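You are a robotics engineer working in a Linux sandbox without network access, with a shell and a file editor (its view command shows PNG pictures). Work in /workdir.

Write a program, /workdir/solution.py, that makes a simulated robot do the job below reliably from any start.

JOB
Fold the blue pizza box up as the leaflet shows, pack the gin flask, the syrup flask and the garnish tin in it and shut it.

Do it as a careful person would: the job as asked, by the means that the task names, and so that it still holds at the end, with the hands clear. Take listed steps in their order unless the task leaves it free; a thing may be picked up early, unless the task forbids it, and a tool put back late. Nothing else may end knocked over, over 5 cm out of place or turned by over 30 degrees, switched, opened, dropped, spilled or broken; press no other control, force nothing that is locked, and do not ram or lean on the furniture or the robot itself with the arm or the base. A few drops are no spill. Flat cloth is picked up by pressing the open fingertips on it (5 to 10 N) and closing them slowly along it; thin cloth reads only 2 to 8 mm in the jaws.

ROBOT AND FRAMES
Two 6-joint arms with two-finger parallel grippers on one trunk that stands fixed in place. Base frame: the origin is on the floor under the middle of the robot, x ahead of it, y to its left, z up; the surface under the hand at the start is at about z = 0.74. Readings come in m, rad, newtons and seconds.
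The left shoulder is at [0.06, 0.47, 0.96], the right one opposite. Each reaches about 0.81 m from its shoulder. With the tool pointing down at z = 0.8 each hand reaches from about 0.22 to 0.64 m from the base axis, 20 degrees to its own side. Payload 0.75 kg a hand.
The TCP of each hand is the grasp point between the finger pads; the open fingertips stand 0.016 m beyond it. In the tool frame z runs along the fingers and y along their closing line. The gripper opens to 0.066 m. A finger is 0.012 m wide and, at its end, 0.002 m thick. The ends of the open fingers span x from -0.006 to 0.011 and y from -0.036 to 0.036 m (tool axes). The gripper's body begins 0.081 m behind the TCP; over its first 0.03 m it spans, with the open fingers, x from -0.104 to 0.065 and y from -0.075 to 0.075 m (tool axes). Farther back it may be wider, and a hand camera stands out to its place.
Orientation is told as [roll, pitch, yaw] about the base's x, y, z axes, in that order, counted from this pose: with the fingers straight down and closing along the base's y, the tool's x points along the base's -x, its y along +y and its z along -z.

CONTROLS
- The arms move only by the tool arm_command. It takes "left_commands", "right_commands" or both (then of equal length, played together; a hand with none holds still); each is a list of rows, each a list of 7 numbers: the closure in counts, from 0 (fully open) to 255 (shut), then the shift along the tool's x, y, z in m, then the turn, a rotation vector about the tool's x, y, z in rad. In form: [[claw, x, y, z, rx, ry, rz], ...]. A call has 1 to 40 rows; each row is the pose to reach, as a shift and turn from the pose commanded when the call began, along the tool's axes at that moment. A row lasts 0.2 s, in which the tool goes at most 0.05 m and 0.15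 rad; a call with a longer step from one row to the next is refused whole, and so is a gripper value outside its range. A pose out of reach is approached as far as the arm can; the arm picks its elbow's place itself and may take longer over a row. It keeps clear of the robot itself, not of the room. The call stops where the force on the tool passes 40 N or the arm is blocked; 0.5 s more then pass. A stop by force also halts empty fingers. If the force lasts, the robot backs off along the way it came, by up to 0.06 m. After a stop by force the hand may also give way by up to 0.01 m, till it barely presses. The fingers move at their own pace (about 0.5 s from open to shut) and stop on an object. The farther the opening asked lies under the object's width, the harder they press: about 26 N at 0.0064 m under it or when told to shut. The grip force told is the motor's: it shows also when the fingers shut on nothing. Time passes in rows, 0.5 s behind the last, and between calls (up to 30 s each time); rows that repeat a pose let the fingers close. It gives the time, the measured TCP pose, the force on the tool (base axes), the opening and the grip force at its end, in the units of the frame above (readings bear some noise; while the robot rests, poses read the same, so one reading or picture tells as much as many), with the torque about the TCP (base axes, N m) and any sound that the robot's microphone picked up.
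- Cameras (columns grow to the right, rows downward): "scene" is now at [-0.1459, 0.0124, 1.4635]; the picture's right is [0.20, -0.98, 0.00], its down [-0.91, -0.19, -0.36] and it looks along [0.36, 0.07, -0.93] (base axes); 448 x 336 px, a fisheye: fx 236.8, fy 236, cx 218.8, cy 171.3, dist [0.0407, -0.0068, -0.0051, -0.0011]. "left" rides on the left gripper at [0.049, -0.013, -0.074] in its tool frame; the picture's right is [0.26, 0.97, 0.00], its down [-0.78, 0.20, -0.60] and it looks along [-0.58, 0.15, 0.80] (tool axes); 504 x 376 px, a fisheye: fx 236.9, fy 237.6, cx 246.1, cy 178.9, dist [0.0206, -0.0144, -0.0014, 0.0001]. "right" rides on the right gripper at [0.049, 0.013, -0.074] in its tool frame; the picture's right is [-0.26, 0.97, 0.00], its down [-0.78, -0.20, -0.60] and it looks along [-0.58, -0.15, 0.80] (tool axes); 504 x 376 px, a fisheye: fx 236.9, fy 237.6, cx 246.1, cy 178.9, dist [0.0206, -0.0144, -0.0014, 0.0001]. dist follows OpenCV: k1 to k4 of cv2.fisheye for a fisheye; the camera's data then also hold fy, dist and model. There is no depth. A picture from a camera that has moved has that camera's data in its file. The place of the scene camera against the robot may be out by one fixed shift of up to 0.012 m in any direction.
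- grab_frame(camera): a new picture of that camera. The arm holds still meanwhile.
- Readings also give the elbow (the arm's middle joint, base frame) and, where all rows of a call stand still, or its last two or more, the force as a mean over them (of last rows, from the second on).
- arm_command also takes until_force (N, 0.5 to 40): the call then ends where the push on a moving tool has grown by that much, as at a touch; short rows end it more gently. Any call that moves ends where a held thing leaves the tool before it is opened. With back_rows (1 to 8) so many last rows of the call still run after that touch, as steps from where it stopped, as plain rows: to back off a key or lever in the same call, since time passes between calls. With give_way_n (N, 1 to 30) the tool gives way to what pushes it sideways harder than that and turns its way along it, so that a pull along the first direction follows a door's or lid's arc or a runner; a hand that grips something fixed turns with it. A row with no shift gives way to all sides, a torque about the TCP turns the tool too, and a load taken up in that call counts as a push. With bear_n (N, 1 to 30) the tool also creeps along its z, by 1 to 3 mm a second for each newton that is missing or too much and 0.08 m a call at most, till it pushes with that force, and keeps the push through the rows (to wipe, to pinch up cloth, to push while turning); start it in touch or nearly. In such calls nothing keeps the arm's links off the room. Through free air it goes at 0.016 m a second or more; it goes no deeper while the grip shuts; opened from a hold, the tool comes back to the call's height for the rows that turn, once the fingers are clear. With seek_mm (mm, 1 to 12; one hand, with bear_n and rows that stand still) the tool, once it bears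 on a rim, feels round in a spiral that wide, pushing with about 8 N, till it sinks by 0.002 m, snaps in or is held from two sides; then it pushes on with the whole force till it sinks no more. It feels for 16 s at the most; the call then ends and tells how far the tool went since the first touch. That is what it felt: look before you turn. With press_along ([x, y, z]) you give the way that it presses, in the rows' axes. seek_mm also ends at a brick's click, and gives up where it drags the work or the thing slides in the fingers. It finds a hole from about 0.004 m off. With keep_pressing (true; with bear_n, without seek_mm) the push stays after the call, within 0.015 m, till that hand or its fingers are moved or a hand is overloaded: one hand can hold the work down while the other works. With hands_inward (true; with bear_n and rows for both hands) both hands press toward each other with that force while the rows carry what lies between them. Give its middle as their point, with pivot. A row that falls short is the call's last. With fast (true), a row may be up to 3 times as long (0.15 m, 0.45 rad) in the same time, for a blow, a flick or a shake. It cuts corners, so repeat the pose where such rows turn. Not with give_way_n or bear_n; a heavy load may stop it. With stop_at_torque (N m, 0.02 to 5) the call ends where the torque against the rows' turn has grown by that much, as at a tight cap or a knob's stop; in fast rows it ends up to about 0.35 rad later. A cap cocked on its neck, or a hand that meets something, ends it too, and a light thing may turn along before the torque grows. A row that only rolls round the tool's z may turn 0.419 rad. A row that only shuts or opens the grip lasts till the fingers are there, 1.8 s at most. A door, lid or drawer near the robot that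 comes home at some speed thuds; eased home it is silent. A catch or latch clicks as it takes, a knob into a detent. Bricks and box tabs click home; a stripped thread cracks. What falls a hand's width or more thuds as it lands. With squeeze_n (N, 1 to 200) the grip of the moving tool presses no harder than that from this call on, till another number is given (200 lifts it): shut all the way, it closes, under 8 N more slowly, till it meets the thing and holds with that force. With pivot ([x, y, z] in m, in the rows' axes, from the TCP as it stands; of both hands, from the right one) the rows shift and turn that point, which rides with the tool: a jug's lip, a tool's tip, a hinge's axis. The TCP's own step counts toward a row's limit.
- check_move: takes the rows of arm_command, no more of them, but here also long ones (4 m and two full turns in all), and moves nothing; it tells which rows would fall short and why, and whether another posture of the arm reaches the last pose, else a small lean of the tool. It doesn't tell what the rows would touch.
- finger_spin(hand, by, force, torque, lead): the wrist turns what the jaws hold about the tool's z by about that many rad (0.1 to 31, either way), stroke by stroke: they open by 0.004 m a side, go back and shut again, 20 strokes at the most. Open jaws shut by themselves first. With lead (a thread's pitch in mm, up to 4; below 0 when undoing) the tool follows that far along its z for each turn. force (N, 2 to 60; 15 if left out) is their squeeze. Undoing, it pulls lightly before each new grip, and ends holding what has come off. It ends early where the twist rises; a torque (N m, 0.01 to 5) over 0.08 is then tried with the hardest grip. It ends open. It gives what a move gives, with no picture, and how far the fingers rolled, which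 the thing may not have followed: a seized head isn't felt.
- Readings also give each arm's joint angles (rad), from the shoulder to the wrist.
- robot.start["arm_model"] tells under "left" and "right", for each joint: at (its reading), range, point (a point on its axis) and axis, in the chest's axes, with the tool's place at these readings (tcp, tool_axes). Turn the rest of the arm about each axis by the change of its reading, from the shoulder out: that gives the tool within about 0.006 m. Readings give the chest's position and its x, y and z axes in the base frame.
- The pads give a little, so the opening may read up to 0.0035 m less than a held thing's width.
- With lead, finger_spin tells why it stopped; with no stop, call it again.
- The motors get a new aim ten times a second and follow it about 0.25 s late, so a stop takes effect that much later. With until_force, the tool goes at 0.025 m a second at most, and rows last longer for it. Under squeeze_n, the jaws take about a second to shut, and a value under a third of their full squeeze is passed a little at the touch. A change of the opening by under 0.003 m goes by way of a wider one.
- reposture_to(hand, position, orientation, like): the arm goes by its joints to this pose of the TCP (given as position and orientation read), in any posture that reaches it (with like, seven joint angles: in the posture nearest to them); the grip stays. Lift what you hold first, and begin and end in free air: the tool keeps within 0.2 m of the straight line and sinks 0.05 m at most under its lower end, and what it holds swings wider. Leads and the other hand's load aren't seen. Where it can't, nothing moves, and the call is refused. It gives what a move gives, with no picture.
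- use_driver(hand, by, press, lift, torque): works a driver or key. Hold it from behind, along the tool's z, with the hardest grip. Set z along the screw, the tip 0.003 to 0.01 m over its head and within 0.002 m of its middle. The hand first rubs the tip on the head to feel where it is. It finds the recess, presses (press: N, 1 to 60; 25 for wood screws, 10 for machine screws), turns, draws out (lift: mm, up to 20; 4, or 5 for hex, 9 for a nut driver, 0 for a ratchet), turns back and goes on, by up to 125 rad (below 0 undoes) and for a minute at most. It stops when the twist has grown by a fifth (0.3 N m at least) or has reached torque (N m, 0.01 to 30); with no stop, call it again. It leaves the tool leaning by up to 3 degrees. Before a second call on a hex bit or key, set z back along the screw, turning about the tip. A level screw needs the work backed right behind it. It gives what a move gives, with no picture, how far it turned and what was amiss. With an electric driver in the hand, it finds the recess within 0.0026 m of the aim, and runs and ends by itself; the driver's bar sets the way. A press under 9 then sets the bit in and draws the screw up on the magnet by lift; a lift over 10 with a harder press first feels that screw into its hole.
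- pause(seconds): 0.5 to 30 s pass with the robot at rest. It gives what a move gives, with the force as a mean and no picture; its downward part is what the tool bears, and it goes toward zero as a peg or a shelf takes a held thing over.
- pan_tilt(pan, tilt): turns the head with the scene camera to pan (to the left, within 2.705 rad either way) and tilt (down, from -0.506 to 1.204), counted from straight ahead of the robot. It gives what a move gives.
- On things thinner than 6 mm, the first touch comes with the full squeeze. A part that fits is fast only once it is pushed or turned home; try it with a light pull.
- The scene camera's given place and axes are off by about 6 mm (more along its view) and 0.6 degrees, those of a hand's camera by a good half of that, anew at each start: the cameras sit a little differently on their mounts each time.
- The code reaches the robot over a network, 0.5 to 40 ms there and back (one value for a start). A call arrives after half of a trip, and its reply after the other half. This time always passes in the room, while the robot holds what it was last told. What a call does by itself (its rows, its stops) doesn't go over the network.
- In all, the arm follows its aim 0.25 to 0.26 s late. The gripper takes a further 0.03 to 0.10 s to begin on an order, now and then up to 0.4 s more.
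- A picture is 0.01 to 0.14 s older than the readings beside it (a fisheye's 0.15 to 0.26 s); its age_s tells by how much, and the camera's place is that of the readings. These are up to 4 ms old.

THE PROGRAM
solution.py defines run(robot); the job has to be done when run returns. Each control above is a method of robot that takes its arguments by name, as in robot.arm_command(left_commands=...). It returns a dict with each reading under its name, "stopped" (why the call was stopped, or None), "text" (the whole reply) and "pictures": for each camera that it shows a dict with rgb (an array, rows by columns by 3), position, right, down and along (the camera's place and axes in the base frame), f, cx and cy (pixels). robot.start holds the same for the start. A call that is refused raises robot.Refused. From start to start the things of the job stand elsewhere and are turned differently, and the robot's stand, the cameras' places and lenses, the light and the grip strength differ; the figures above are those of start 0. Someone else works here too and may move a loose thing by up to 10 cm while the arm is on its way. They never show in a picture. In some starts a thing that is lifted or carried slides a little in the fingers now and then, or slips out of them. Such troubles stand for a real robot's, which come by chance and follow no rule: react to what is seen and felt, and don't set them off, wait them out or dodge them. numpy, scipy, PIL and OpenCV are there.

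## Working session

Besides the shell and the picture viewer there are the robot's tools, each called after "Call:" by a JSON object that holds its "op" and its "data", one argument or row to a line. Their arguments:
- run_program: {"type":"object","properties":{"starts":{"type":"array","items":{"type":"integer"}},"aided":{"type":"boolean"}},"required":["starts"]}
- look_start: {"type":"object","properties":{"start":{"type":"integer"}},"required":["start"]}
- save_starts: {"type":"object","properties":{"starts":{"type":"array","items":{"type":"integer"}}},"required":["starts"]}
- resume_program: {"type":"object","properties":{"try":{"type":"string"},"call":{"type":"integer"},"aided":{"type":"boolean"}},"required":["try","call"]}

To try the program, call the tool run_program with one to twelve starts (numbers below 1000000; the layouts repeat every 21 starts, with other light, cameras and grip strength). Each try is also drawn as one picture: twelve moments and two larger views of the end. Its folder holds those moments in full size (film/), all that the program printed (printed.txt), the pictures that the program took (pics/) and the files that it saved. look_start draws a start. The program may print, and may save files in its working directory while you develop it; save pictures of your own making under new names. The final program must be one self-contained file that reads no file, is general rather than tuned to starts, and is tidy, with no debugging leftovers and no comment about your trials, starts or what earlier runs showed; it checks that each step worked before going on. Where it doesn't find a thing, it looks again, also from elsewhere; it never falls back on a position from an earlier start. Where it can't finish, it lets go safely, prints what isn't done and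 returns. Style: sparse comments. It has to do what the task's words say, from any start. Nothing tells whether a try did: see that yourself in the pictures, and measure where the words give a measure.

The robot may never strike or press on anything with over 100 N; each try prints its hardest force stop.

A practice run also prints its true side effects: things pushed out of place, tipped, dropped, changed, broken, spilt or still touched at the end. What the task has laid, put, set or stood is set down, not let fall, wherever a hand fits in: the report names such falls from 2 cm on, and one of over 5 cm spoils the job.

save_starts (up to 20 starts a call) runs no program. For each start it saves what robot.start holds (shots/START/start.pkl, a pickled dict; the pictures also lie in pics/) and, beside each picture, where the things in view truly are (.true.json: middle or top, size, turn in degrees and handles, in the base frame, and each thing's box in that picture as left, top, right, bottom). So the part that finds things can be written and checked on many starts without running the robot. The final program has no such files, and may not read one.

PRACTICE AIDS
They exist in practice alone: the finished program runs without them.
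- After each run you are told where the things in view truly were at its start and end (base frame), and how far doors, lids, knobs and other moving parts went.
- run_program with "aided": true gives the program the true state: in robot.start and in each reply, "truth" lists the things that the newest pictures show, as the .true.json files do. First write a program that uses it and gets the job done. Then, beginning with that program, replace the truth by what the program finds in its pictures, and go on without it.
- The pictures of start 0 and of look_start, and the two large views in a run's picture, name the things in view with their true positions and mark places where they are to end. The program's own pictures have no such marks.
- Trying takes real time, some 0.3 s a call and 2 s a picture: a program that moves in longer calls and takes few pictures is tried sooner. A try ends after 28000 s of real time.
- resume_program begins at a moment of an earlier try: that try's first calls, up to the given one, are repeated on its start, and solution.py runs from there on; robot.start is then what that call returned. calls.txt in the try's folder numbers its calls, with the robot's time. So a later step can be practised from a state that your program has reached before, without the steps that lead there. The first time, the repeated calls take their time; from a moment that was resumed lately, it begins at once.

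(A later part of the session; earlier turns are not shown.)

View /workdir/v/a.png

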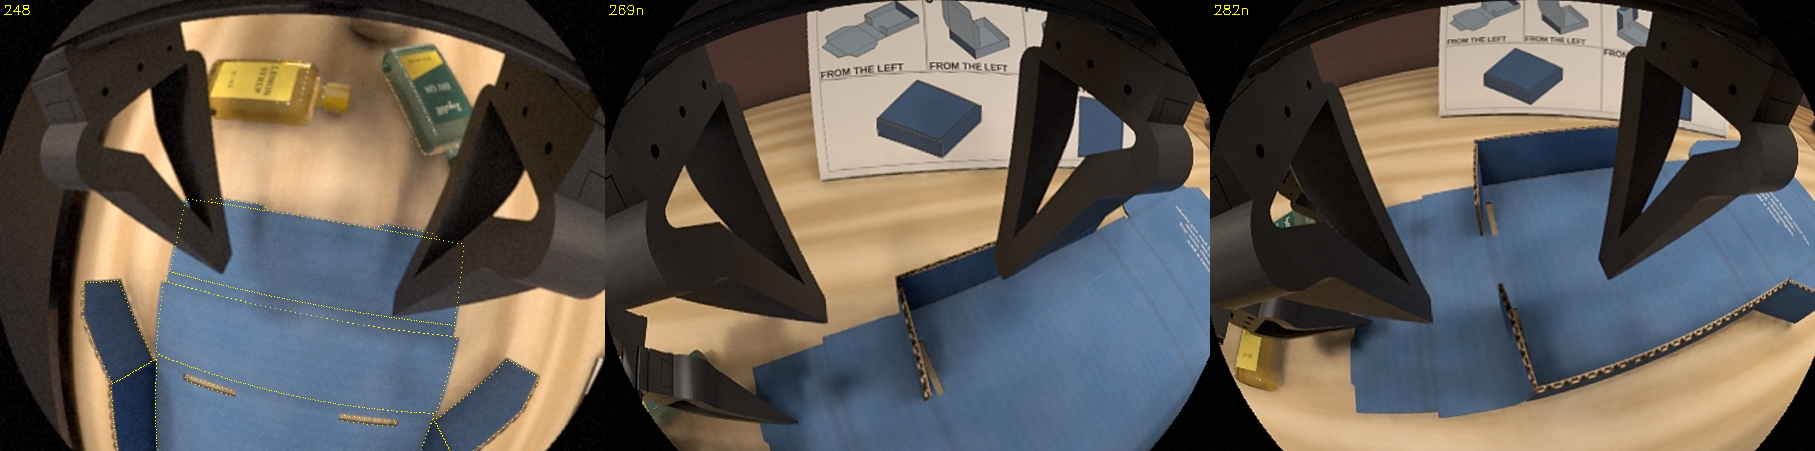

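```bash
cd /workdir && wc -l *.py
```

```text
   234 arm.py
    43 cam.py
   153 core.py
    99 dev.py
    17 draw.py
    48 dry.py
   319 e069.py
   334 fold.py
   165 items.py
    88 kin.py
    16 lay.py
     4 lib.py
   195 lid.py
    66 main.py
    15 mk.py
   143 model.py
    23 pv.py
   283 see.py
    14 sheet.py
    18 sm.py
  1806 solution.py
    14 t.py
    27 t2.py
     8 t3.py
  4132 total
```

```bash
cd /workdir && cat model.py arm.py
```

```text
from numpy.lib.stride_tricks import sliding_window_view
from scipy.ndimage import gaussian_filter1d, maximum_filter1d
from scipy.optimize import least_squares


def cos(degrees):
    return math.cos(D(degrees))


def sin(degrees):
    return math.sin(D(degrees))


def pose(p, R=np.eye(3)):
    T = np.eye(4)
    T[:3, :3], T[:3, 3] = R, p
    return T


def apply(T, P):
    return np.asarray(P, float) @ T[:3, :3].T + T[:3, 3]


def mirrored(half):
    return half + [(-x, y) for x, y in half[::-1]]


def make_panels():
    """Panel name -> (parent, hinge point, outward way, outline) of the flat blank, in mm."""
    out = {'base': (None, (0, 0), (0, 1), mirrored([(91.5, -96.5), (91.5, 96.5)]))}
    out['front'] = ('base', (0, 96.5), (0, 1), mirrored([(92.3, 96.5), (92.3, 147.6)]))
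    out['top'] = ('front', (0, 147.6), (0, 1), mirrored([(90, 147.6), (90, 154.3)]))
    out['inner'] = ('top', (0, 154.3), (0, 1), mirrored([(88.3, 154.3), (86.3, 202)]))
    out['back'] = ('base', (0, -96.5), (0, -1), mirrored([(91, -147.6), (91, -96.5)]))
    out['lid'] = ('back', (0, -147.6), (0, -1), mirrored([(86.8, -330.8), (86.8, -147.6)]))
    out['flap'] = ('lid', (0, -330.8), (0, -1), mirrored([(69.4, -372), (81.4, -330.8)]))
    wing = [(86.8, -323), (128.7, -305.7), (128.7, -199.5), (119.8, -182), (112.7, -171), (105, -162), (97, -156.5), (86.8, -153)]
    for s in (1, -1):
        flip = lambda pts: [(s * x, y) for x, y in pts][::s]
        out['side', s] = ('base', (91.5 * s, 0), (s, 0), flip([(91.5, -93.2), (142.8, -93.2), (142.8, 93.2), (91.5, 93.2)]))
        out['wing', s] = ('lid', (86.8 * s, 0), (s, 0), flip(wing))
        for e, top, end in ((1, 141.2, 151.7), (-1, 140.3, 151.0)):
            ear = [(95, 93.2), (top, 93.2), (top, 131.3), (top - 9.7, end), (95, end)]
            out['ear', s, e] = (('side', s), (0, 93.2 * e), (0, e), flip([(x, e * y) for x, y in ear][::e]))
    return out


PANELS = make_panels()
CARD = 0.003


def panel_frames(angles):
    F = {}
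    for name, (parent, at, way, _) in PANELS.items():
        if parent is None:
            F[name] = np.eye(4)
            continue
        c, s = cos(angles.get(name, 0)), sin(angles.get(name, 0))
        u, v = way
        R = np.array([[v * v + u * u * c, 0, -u * s], [0, u * u + v * v * c, -v * s], [u * s, v * s, c]])
        o = np.array([at[0] / 1000, at[1] / 1000, CARD / 2])
        F[name] = F[parent] @ pose(o - R @ o, R)
    return F


class Prism:
    """A convex outline (mm, anticlockwise) between two heights, with a shade for each face: 1 coloured, -1 not."""

    def __init__(self, part, outline, low, high, shades, rims):
        self.part = part
        pts = np.array(outline, float) / 1000
        way = np.roll(pts, -1, 0) - pts
        length = np.linalg.norm(way, axis=1)
        out = np.c_[way[:, 1], -way[:, 0], 0 * length] / length[:, None]
        self.normals = np.vstack([out, [0, 0, 1], [0, 0, -1]]).astype(np.float32)
        self.offsets = np.r_[(out[:, :2] * pts).sum(1), high / 1000, -low / 1000].astype(np.float32)
        self.shades = np.array(shades, np.float32)
        self.corners = np.array([[*p, z / 1000] for p in pts for z in (low, high)])
        marks = [(*(p + w * (k + 0.5) / n), z / 1000, *w / d * 0.003, 0)
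                 for z in rims for p, w, d in zip(pts, way, length) for n in [max(1, round(d / 0.003))] for k in range(n)]
        self.marks, self.ways = np.array(marks)[:, :3], np.array(marks)[:, 3:]

    def hit(self, M, eye, rays):
        normals = (self.normals @ M[:3, :3].T).astype(np.float32)
        slope = normals @ rays.T
        t = (self.offsets - normals @ (eye - M[:3, 3]).astype(np.float32))[:, None] / (slope + 1e-9)
        enter = np.where(slope < 0, t, -1)
        near = enter.max(0)
        return np.where((near > 0) & (near < np.where(slope < 0, 9, t).min(0)), near, 9), self.shades[enter.argmax(0)]


def box_prisms():
    out = []
    for name, (_, _, _, pts) in PANELS.items():
        folds = [v[1:3] for k, v in PANELS.items() if name == v[0] or name == k != 'base']
        folded = lambda a, b: any(np.abs((np.array([a, b]) - at) @ way).max() < 0.5 for at, way in folds)
        out.append(Prism(name, pts, 0, 3, [1 if folded(a, b) else -1 for a, b in zip(pts, pts[1:] + pts[:1])] + [1, 1], [1.5]))
    for x in (-50.5, 50.5):
        out.append(Prism('inner', [(x - 19, 202), (x + 19, 202), (x + 16, 205), (x - 16, 205)], 0, 3, [-1] * 4 + [1, 1], [1.5]))
        out.append(Prism('base', [(x - 17, 86), (x + 17, 86), (x + 17, 90), (x - 17, 90)], 2.9, 3.1, [-1] * 6, [3]))
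    return out


BOX = box_prisms()


MOUNT = np.array([[-0.2559, -0.7757, -0.5769], [0.9667, -0.2054, -0.1527], [0.0, -0.5967, 0.8024]])
TIP = [(8.6, 33, 16), (-1.6, 33, 16), (1.95, 8.9, -14.0), (-3.2, 0.0, -16.0)]


def mount_guess(h):
    s = SIDE[h]
    return pose([0.0486, 0.0129 * s, -0.074], MOUNT * [[s, 1, 1], [1, s, s], [s, 1, 1]])


def fit_mount(h, pics):
    """Places the hand's camera in the tool frame so that the open fingertips lie where it sees them."""
    M = mount_guess(h)
    cam = Cam(pics[0])
    cam.p, cam.R = M[:3, 3].copy(), M[:3, :3]
    g = cv2.GaussianBlur(np.max([np.asarray(p['rgb']).max(2) for p in pics], 0).astype(np.float32), (0, 0), 0.6)
    a, b = np.array(TIP[0]), np.array(TIP[1])
    lines = [(a + TIP[2], a), (a, b), (b, b + TIP[3])]
    P = np.array([u + (v - u) * k for u, v in lines for k in np.linspace(0.12, 0.88, 10)])
    T = np.repeat([v - u for u, v in lines], 10, 0)
    P, T = np.r_[P, P * [1, -1, 1]] / 1000, np.r_[T, T * [1, -1, 1]] * 1e-5
    t = cam.project(P + T) - cam.project(P)
    n = np.c_[-t[:, 1], t[:, 0]] / np.linalg.norm(t, axis=1)[:, None] * np.repeat([1, -1], 30)[:, None]
    grid = np.stack(np.meshgrid(*[np.arange(-10, 10.1, 1.0)] * 2, np.arange(-12, 12.1, 1.5)), -1).reshape(-1, 3) / 1000
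    uv = cam.project(P[None] - grid[:, None])
    dark, light = sample(g, uv - 2.5 * n), sample(g, uv + 2.5 * n)
    x = grid[np.clip((light - dark) / (dark + 15), -1, 1.5).mean(1).argmax()]
    s, k = np.arange(-6, 6.01, 0.5), np.arange(len(P))
    uv = cam.project(P - x)
    V = sample(g, uv[:, None] + n[:, None] * s[None, :, None])
    i = np.argmax(V[:, 8:-4] - V[:, 4:-8], 1)
    prof = V[k[:, None], i[:, None] + np.arange(13)]
    lo, hi = prof[:, :2].mean(1), prof[:, -2:].mean(1)
    U = uv + n * (s[i] - 0.25 + 0.5 * np.clip((hi[:, None] - prof) / (hi - lo + 1e-6)[:, None], 0, 1).sum(1))[:, None]
    ok = hi - lo > 25
    fit = least_squares(lambda x: np.r_[((cam.project(P - x) - U) * n).sum(1)[ok], x / 0.01], x, loss='cauchy', f_scale=0.6, x_scale=0.001)
    M[:3, 3] += fit.x
    return M


TABLE = 0.74
OPEN = 0.066
FRICTION = np.array([3, 20, 9, 5, 5, 5]) / 1000
SAG = np.array([0, 14, -2, 0, 12, 0]) / 1000
YIELD = np.array([5.5, 3.5, 2.3, 10, 8, 40]) / 1000
LOW = np.array([-3.0, -1.75, 0.25, -3.0, -1.8, -3.0])
HIGH = np.array([3.0, 1.18, 3.0, 3.0, 2.15, 3.0])


class Failed(Exception):
    pass


def blend(A, B, k):
    return pose(A[:3, 3] + (B[:3, 3] - A[:3, 3]) * k, A[:3, :3] @ expR(logR(A[:3, :3].T @ B[:3, :3]) * k))


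def apart(A, B):
    return np.linalg.norm(A[:3, 3] - B[:3, 3]), np.linalg.norm(logR(A[:3, :3].T @ B[:3, :3]))


def up(dz):
    return pose([0, 0, dz])


def claw(opening):
    return int(round(255 * (1 - np.clip(opening / OPEN, 0, 1))))


def hand(tip, R, y=0.0):
    """The TCP pose that puts a fingertip, y mm along the closing line, at tip (mm)."""
    return pose(np.array(tip) / 1000 - R @ [0.0035, y / 1000, 0.016], R)


def aim(heading, roll=0, pitch=0):
    """Fingers down, closing along the heading; roll leans the hand along that line, pitch across it."""
    return Rz(D(heading - 90)) @ R0 @ Rx(-D(roll)) @ Ry(-D(pitch))


def axes(y, z):
    y = np.array(y, float) / np.linalg.norm(y)
    z = z - y * (y @ z)
    z /= np.linalg.norm(z)
    return np.c_[np.cross(y, z), y, z]


def effort(h, T):
    q = ik(h, T)
    if q is None or (q < LOW + 0.1).any() or (q > HIGH - 0.1).any() or q[4] < 0.25:
        return math.inf
    d = np.linalg.norm(T[:3, 3] - T[:3, 2] * L3 - shoulder(h))
    return (max(0, d - 0.55) / 0.02) ** 2 + (max(0, 0.3 - d) / 0.05) ** 2 + 0.1 * q[5] ** 2 if d < 0.595 else math.inf


def drawn_in(h, T):
    w = T[:3, 3] - T[:3, 2] * L3 - shoulder(h)
    k = min(1, math.sqrt(max(0.0, 0.597 ** 2 - w[2] ** 2)) / math.hypot(*w[:2]))
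    return pose(w * [k - 1, k - 1, 0]) @ T


class Arm:
    """One arm: keeps the commanded pose and leads the joints by their friction and sag."""

    def __init__(self, rig, h):
        self.rig, self.h = rig, h
        self.trim = np.zeros(6)
        self.sync()
        self.sent = fk(h, self.q - SAG / 2)
        self.grip = claw(self.opening())
        self.mount = mount_guess(h)
        self.finger(0)

    def sync(self):
        self.want = self.sent = self.read()
        self.q = ik(self.h, self.want, q6(self.rig.last, self.h))
        self.lead, self.force = np.zeros(6), np.zeros(3)

    def finger(self, y):
        """Names the fingertip that works next, by its place on the closing line in mm."""
        self.spot = np.array([0.0035, y / 1000, 0.016])

    def read(self):
        r = self.rig.last
        return pose(r[self.h + '_position'], rpy2R(r[self.h + '_orientation']))

    def tip(self, frame):
        return apply(np.linalg.inv(frame) @ self.read(), self.spot) * 1000

    def opening(self):
        return self.rig.last[self.h + '_opening']

    def squeeze(self):
        return self.rig.last[self.h + '_grasp_force']

    def solve(self, T, near=None):
        q = ik(self.h, T, self.q if near is None else near)
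        return q if q is not None and (q > LOW).all() and (q < HIGH).all() else None

    def strain(self, q, force):
        """How far the joints give when the fingertip pushes with this force."""
        R, J = fk(self.h, q, True)
        return YIELD * (J.T @ np.r_[force, np.cross(R @ self.spot, force)])

    def command(self):
        return fk(self.h, self.q + self.lead * FRICTION - SAG + self.trim + self.strain(self.q, self.force))

    def check(self, poses):
        start, q = self.want, self.q
        for T in poses:
            for k in np.linspace(0, 1, 9)[1:]:
                q = self.solve(blend(start, T, k), q)
                if q is None:
                    raise Failed('the %s hand cannot reach %s' % (self.h, np.round(T[:3, 3], 3)))
            start = T

    def plan(self, T, opening, push, step, turn):
        """Commanded poses and claw values along the straight way to T."""
        out, start, F0, F = [], self.want, self.force, np.array(push, float)
        d, a = apart(start, T)
        n = max(1, math.ceil(max(d / step, a / turn, np.linalg.norm(F - F0) / 4) - 1e-6))
        self.grip = self.grip if opening is None else claw(opening)
        for k in range(1, n + 1):
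            q = ik(self.h, blend(start, T, k / n), self.q)
            self.lead = np.clip(self.lead + (q - self.q) / 0.003 + self.strain(q, (F - F0) / n) / 0.006, -1, 1)
            self.q, self.force = q, F0 + (F - F0) * k / n
            out.append((self.command(), self.grip))
        self.want = T
        return out

    def spaced(self, plan):
        out, last = [], self.sent
        for C, grip in plan:
            d, a = apart(last, C)
            n = max(1, math.ceil(max(d / 0.048, a / 0.145)))
            out += [(blend(last, C, k / n), grip) for k in range(1, n + 1)]
            last = C
        return out

    def rows(self, plan):
        inv = np.linalg.inv(self.sent)
        self.sent = plan[-1][0]
        return [[grip, *map(float, (inv @ C)[:3, 3]), *map(float, logR((inv @ C)[:3, :3]))] for C, grip in plan]

    def move(self, *poses, opening=None, push=(0, 0, 0), step=0.03, turn=0.1, hold=0):
        self.check(poses)
        opening, push = (v if isinstance(v, list) else [v] * len(poses) for v in (opening, push))
        plan = [row for leg in zip(poses, opening, push) for row in self.plan(*leg, step, turn)]
        play({self: plan + plan[-1:] * hold})

    def go(self, T, opening=None, clear=0.05):
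        """Rises, crosses by the joints above all that stands in the way, and comes down to T."""
        H = cv2.dilate(self.rig.heights(), np.ones((9, 9)))
        q1 = ik(self.h, T)
        if q1 is None:
            raise Failed('the %s hand cannot reach %s' % (self.h, np.round(T[:3, 3], 3)))
        n = 1 + int(np.abs(q1 - self.q).max() / 0.14)
        way = [fk(self.h, q) for q in np.linspace(self.q, q1, 3 * n + 1)]
        least = [P[2, 3] + max(0.02 - clearance(H, P, OPEN), TABLE + clear - apply(P, [0, 0, 0.016])[2]) for P in way]
        way = [drawn_in(self.h, up(max(0, z - P[2, 3])) @ P) for P, z in zip(way, maximum_filter1d(least, 5))][::3]
        self.move(*way, T, opening=[None] + [opening] * (n + 1), step=0.04, turn=0.14)

    def rise(self, dz=0.03):
        self.move(up(dz) @ self.want, step=0.012)

    def jaws(self, opening, hold=2):
        self.grip = claw(opening)
        play({self: [(self.sent, self.grip)] * hold})

    def pinch(self, least=0.001, most=0.006):
        self.jaws(0, 4)
        if not least < self.opening() < most:
            raise Failed('the %s hand missed its hold' % self.h)

    def rest(self):
        """Drops the lead: the joints' friction keeps the pose and the push."""
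        self.lead = np.zeros(6)
        play({self: [(self.command(), self.grip)]})

    def settle(self, T, tol=0.0015):
        """Goes to T in free air and takes out what the readings show is left."""
        self.move(T, step=0.02)
        for _ in range(3):
            now = self.read()
            d, a = apart(now, T)
            if d < tol and a < 6 * tol:
                break
            q = ik(self.h, now, self.q)
            sent = ik(self.h, self.sent, q)
            self.trim = np.clip(sent - q + SAG - self.lead * FRICTION, -0.025, 0.025)
            self.want, self.q = now, q
            self.move(T)

    def camera(self, loaded=False):
        self.rig.pause(0.5)
        cam = Cam(self.rig.frame(self.h))
        C = self.read() @ self.mount
        cam.p, cam.R = C[:3, 3], C[:3, :3]
        cam.view = clear_view(cam, self.h, self.opening(), loaded)
        return cam


def play(plans):
    """Sends the arms' plans in step. A card that only brushes the jaws counts as a lost load: that stop is passed over."""
    while any(plans.values()):
        plans = {a: a.spaced(plan) for a, plan in plans.items()}
        n = max(map(len, plans.values()))
        plans = {a: [plan[k * len(plan) // n] for k in range(n)] for a, plan in plans.items()}
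        r = next(iter(plans)).rig.send(**{a.h + '_commands': a.rows(plan[:40]) for a, plan in plans.items()})
        stop, done = r['stopped'] or '', 40
        if 'held thing' in stop:
            done = int(re.search(r'row (\d+)', stop)[1]) - 1
            for a, plan in plans.items():
                a.sent = a.read()
                plan.insert(done, (blend(a.sent, plan[done][0], 0.5), plan[done][1]))
        elif stop or 'out of reach' in r['text']:
            for a in plans:
                a.sync()
            raise Failed(stop or 'an arm was held back')
        plans = {a: plan[done:] for a, plan in plans.items()}


def together(legs, step=0.01):
    """Moves both arms leg by leg in step; legs maps each arm to its poses and its push."""
    plans = {a: [] for a in legs}
    for a, (poses, _) in legs.items():
        a.check(poses)
    for leg in zip(*(poses for poses, _ in legs.values())):
        parts = [a.plan(T, None, legs[a][1], step, 0.1) for a, T in zip(legs, leg)]
        n = max(map(len, parts))
        for plan, part in zip(plans.values(), parts):
            plan += [part[k * len(part) // n] for k in range(n)]
    play(plans)
```

```bash
cd /workdir && cat core.py
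```

```text
FAR, NEAR = ('side', 1), ('side', -1)
PARK = {'left': pose([0.26, 0.27, 1.1], R0), 'right': pose([0.25, -0.42, 1.08], R0)}
VIEWS = [(-0.2, 0.95), (0.3, 1.05), (-0.6, 0.85)]
HAND_ERROR = (0.005, 0.005, 0.004, 0.03, 0.03, 0.03)


def heading(T):
    return math.degrees(math.atan2(T[1, 0], T[0, 0]))


class Job:
    """The robot, and what is known of the room, the box and the items."""

    def __init__(self, robot):
        self.robot, self.last = robot, robot.start
        self.left, self.right = Arm(self, 'left'), Arm(self, 'right')
        self.B = self.table = self.held = self.view = None
        self.angles, self.doubt, self.options = dict.fromkeys(PANELS, 0.0), {}, [{}]
        self.items, self.laid, self.shift, self.clicks = {}, set(), np.zeros(3), 0
        self.room = np.float32(0.11 * (GRID[..., 0] < 0.19))

    def note(self, reply):
        self.last = reply
        self.clicks += sum(line.count('click') for line in reply['text'].split('\n') if line.startswith('heard'))
        return reply

    def send(self, **rows):
        return self.note(self.robot.arm_command(**rows))

    def pause(self, seconds):
        self.note(self.robot.pause(seconds=seconds))

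    def frame(self, name):
        return self.robot.grab_frame(camera=name)['pictures'][name]

    def scene(self, view=VIEWS[0]):
        if view != self.view:
            self.last, self.view = self.robot.pan_tilt(pan=view[0], tilt=view[1]), view
            self.pause(0.5)
        cam = Cam(self.frame('scene'))
        cam.p, cam.view = cam.p + self.shift, clear_view(cam, 'scene')
        return cam

    def park(self, *arms):
        for a in arms or (self.left, self.right):
            if apart(a.want, PARK[a.h])[0] > 0.02:
                a.go(PARK[a.h], OPEN)

    def heights(self, without=None):
        H = self.room.copy()
        for option in self.options if self.B is not None else []:
            H = np.maximum(H, box_heights(self.B, {**self.angles, **option}))
        for name, T in self.items.items():
            if name != without:
                H = np.maximum(H, np.float32(0.027 * paint([footprint(ITEMS[name], T)])))
        return H

    def expect(self, *options, doubt=8):
        """Notes the angles that the coming move may leave, the likeliest first."""
        self.options = list(options)
        self.angles.update(options[0])
        self.doubt.update(dict.fromkeys(options[0], doubt))

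    def match(self, cam, places, slack, error, about, share, **kw):
        fits = []
        for B, option in itertools.product(places, self.options):
            with contextlib.suppress(Failed):
                fits.append(Sight(cam, B, {**self.angles, **option}, self.doubt, (slack, slack, 4 * slack), error, about, **kw))
        best = max(fits, key=lambda s: s.score, default=None)
        if best is None or best.found < max(20, share * best.shown) or best.odd > 40:
            return None
        self.B = best.place
        if all(min(best.spread[k] for k in option) < 5 for option in self.options if option):
            self.options = [{}]
        for k in set(self.doubt) - set(self.options[0]):
            self.angles[k], self.doubt[k] = best.angles[k], max(3, best.spread[k])
        return best

    def look(self, a, needed=True, loaded=False):
        """The box's pose as this hand sees it from where it is, which takes out the arm's own error."""
        cam = a.camera(loaded)
        for slack in (0.005, 0.015):
            best = self.match(cam, [self.B], slack, HAND_ERROR, a.read()[:3, 3], 0.65)
            if best:
                return best.B
        if needed:
            raise Failed('the box is not where it was')
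        return self.B

    def watch(self, radius=0.0, view=VIEWS[0]):
        """Fits the box to the head camera's picture, searching within the radius; tells whether it was there."""
        cam, places = self.scene(view), [self.B]
        for option in self.options if radius else []:
            places += find_box(cam, self.B, {**self.angles, **option}, [range(-48, 49, 6)], radius)
        return self.match(cam, places, 0.006, (0,) * 6, self.B[:3, 3], 0.45, gap=3, reaches=(12, 6)) is not None

    def survey(self):
        """With both arms out of the way, finds the box and the items anew."""
        self.park()
        if not any(self.watch(0.16, view) for view in VIEWS):
            raise Failed('the box is not to be seen')
        self.items = {}
        for view in VIEWS:
            self.items = {**find_items(self.scene(view), self.table), **self.items}
            if len(self.items) == len(ITEMS):
                return
        for x, y in ((0.33, 0.17), (0.45, 0.1)):
            self.left.go(pose([x, y, 0.93], aim(-90, 0, -10)), OPEN)
            self.items = {**find_items(self.left.camera(), self.table), **self.items}
        self.park()

    def let_go(self):
        """Opens both hands and draws them back the way their fingers point."""
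        self.held = None
        for a in self.right, self.left:
            with contextlib.suppress(Failed):
                if apart(a.want, PARK[a.h])[0] > 0.02:
                    if a.opening() < 0.025:
                        a.jaws(0.03)
                    a.move(a.want @ up(-0.05 - 0.05 * (a.want[2, 2] > -0.5)), step=0.012)
        self.park()


def map_table(g, cam):
    top = table_top(cam)
    depth = CELL * leaflet(cam, top & ~paint(box_shapes(g.B, {}), 0.02)).cumsum(0)
    g.room = np.maximum(g.room, np.float32(np.minimum(0.28, 2.7 * depth)))
    g.table = top & (depth == 0)


def find_things(g):
    """Finds the blank from the head, sets the head camera right by a hand's look at it, and maps the table."""
    g.park()
    for a in g.left, g.right:
        a.mount = fit_mount(a.h, [g.robot.start['pictures'][a.h], g.frame(a.h)])
    for view in VIEWS:
        cam = g.scene(view)
        places = find_box(cam, planar(0.42, -0.1, 0), {}, (range(-90, 90, 6), range(90, 270, 6)), 0.35)
        fits = [Sight(cam, B, {}, {}, (0.008, 0.008, 0.05), (0, 0, 0.008, 0, 0, 0), B[:3, 3], gap=3, reaches=(12, 6)) for B in places]
        g.B = max(fits, key=lambda s: s.score).place
        if max(s.found for s in fits) > 40:
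            break
    a, middle = g.right, apply(g.B, [0, -0.06, 0])
    a.go(pose([np.clip(middle[0], 0.32, 0.42), middle[1], TABLE + 0.15], aim(0)), OPEN)
    near_by = g.match(a.camera(), [s.place for s in fits], 0.018, HAND_ERROR, a.read()[:3, 3], 0.65)
    if not near_by:
        raise Failed('the blank is not to be seen')
    g.shift += g.B[:3, 3] - min(fits, key=lambda s: apart(s.place, g.B)[1]).B[:3, 3]
    g.park()
    map_table(g, g.scene())
    g.survey()
```

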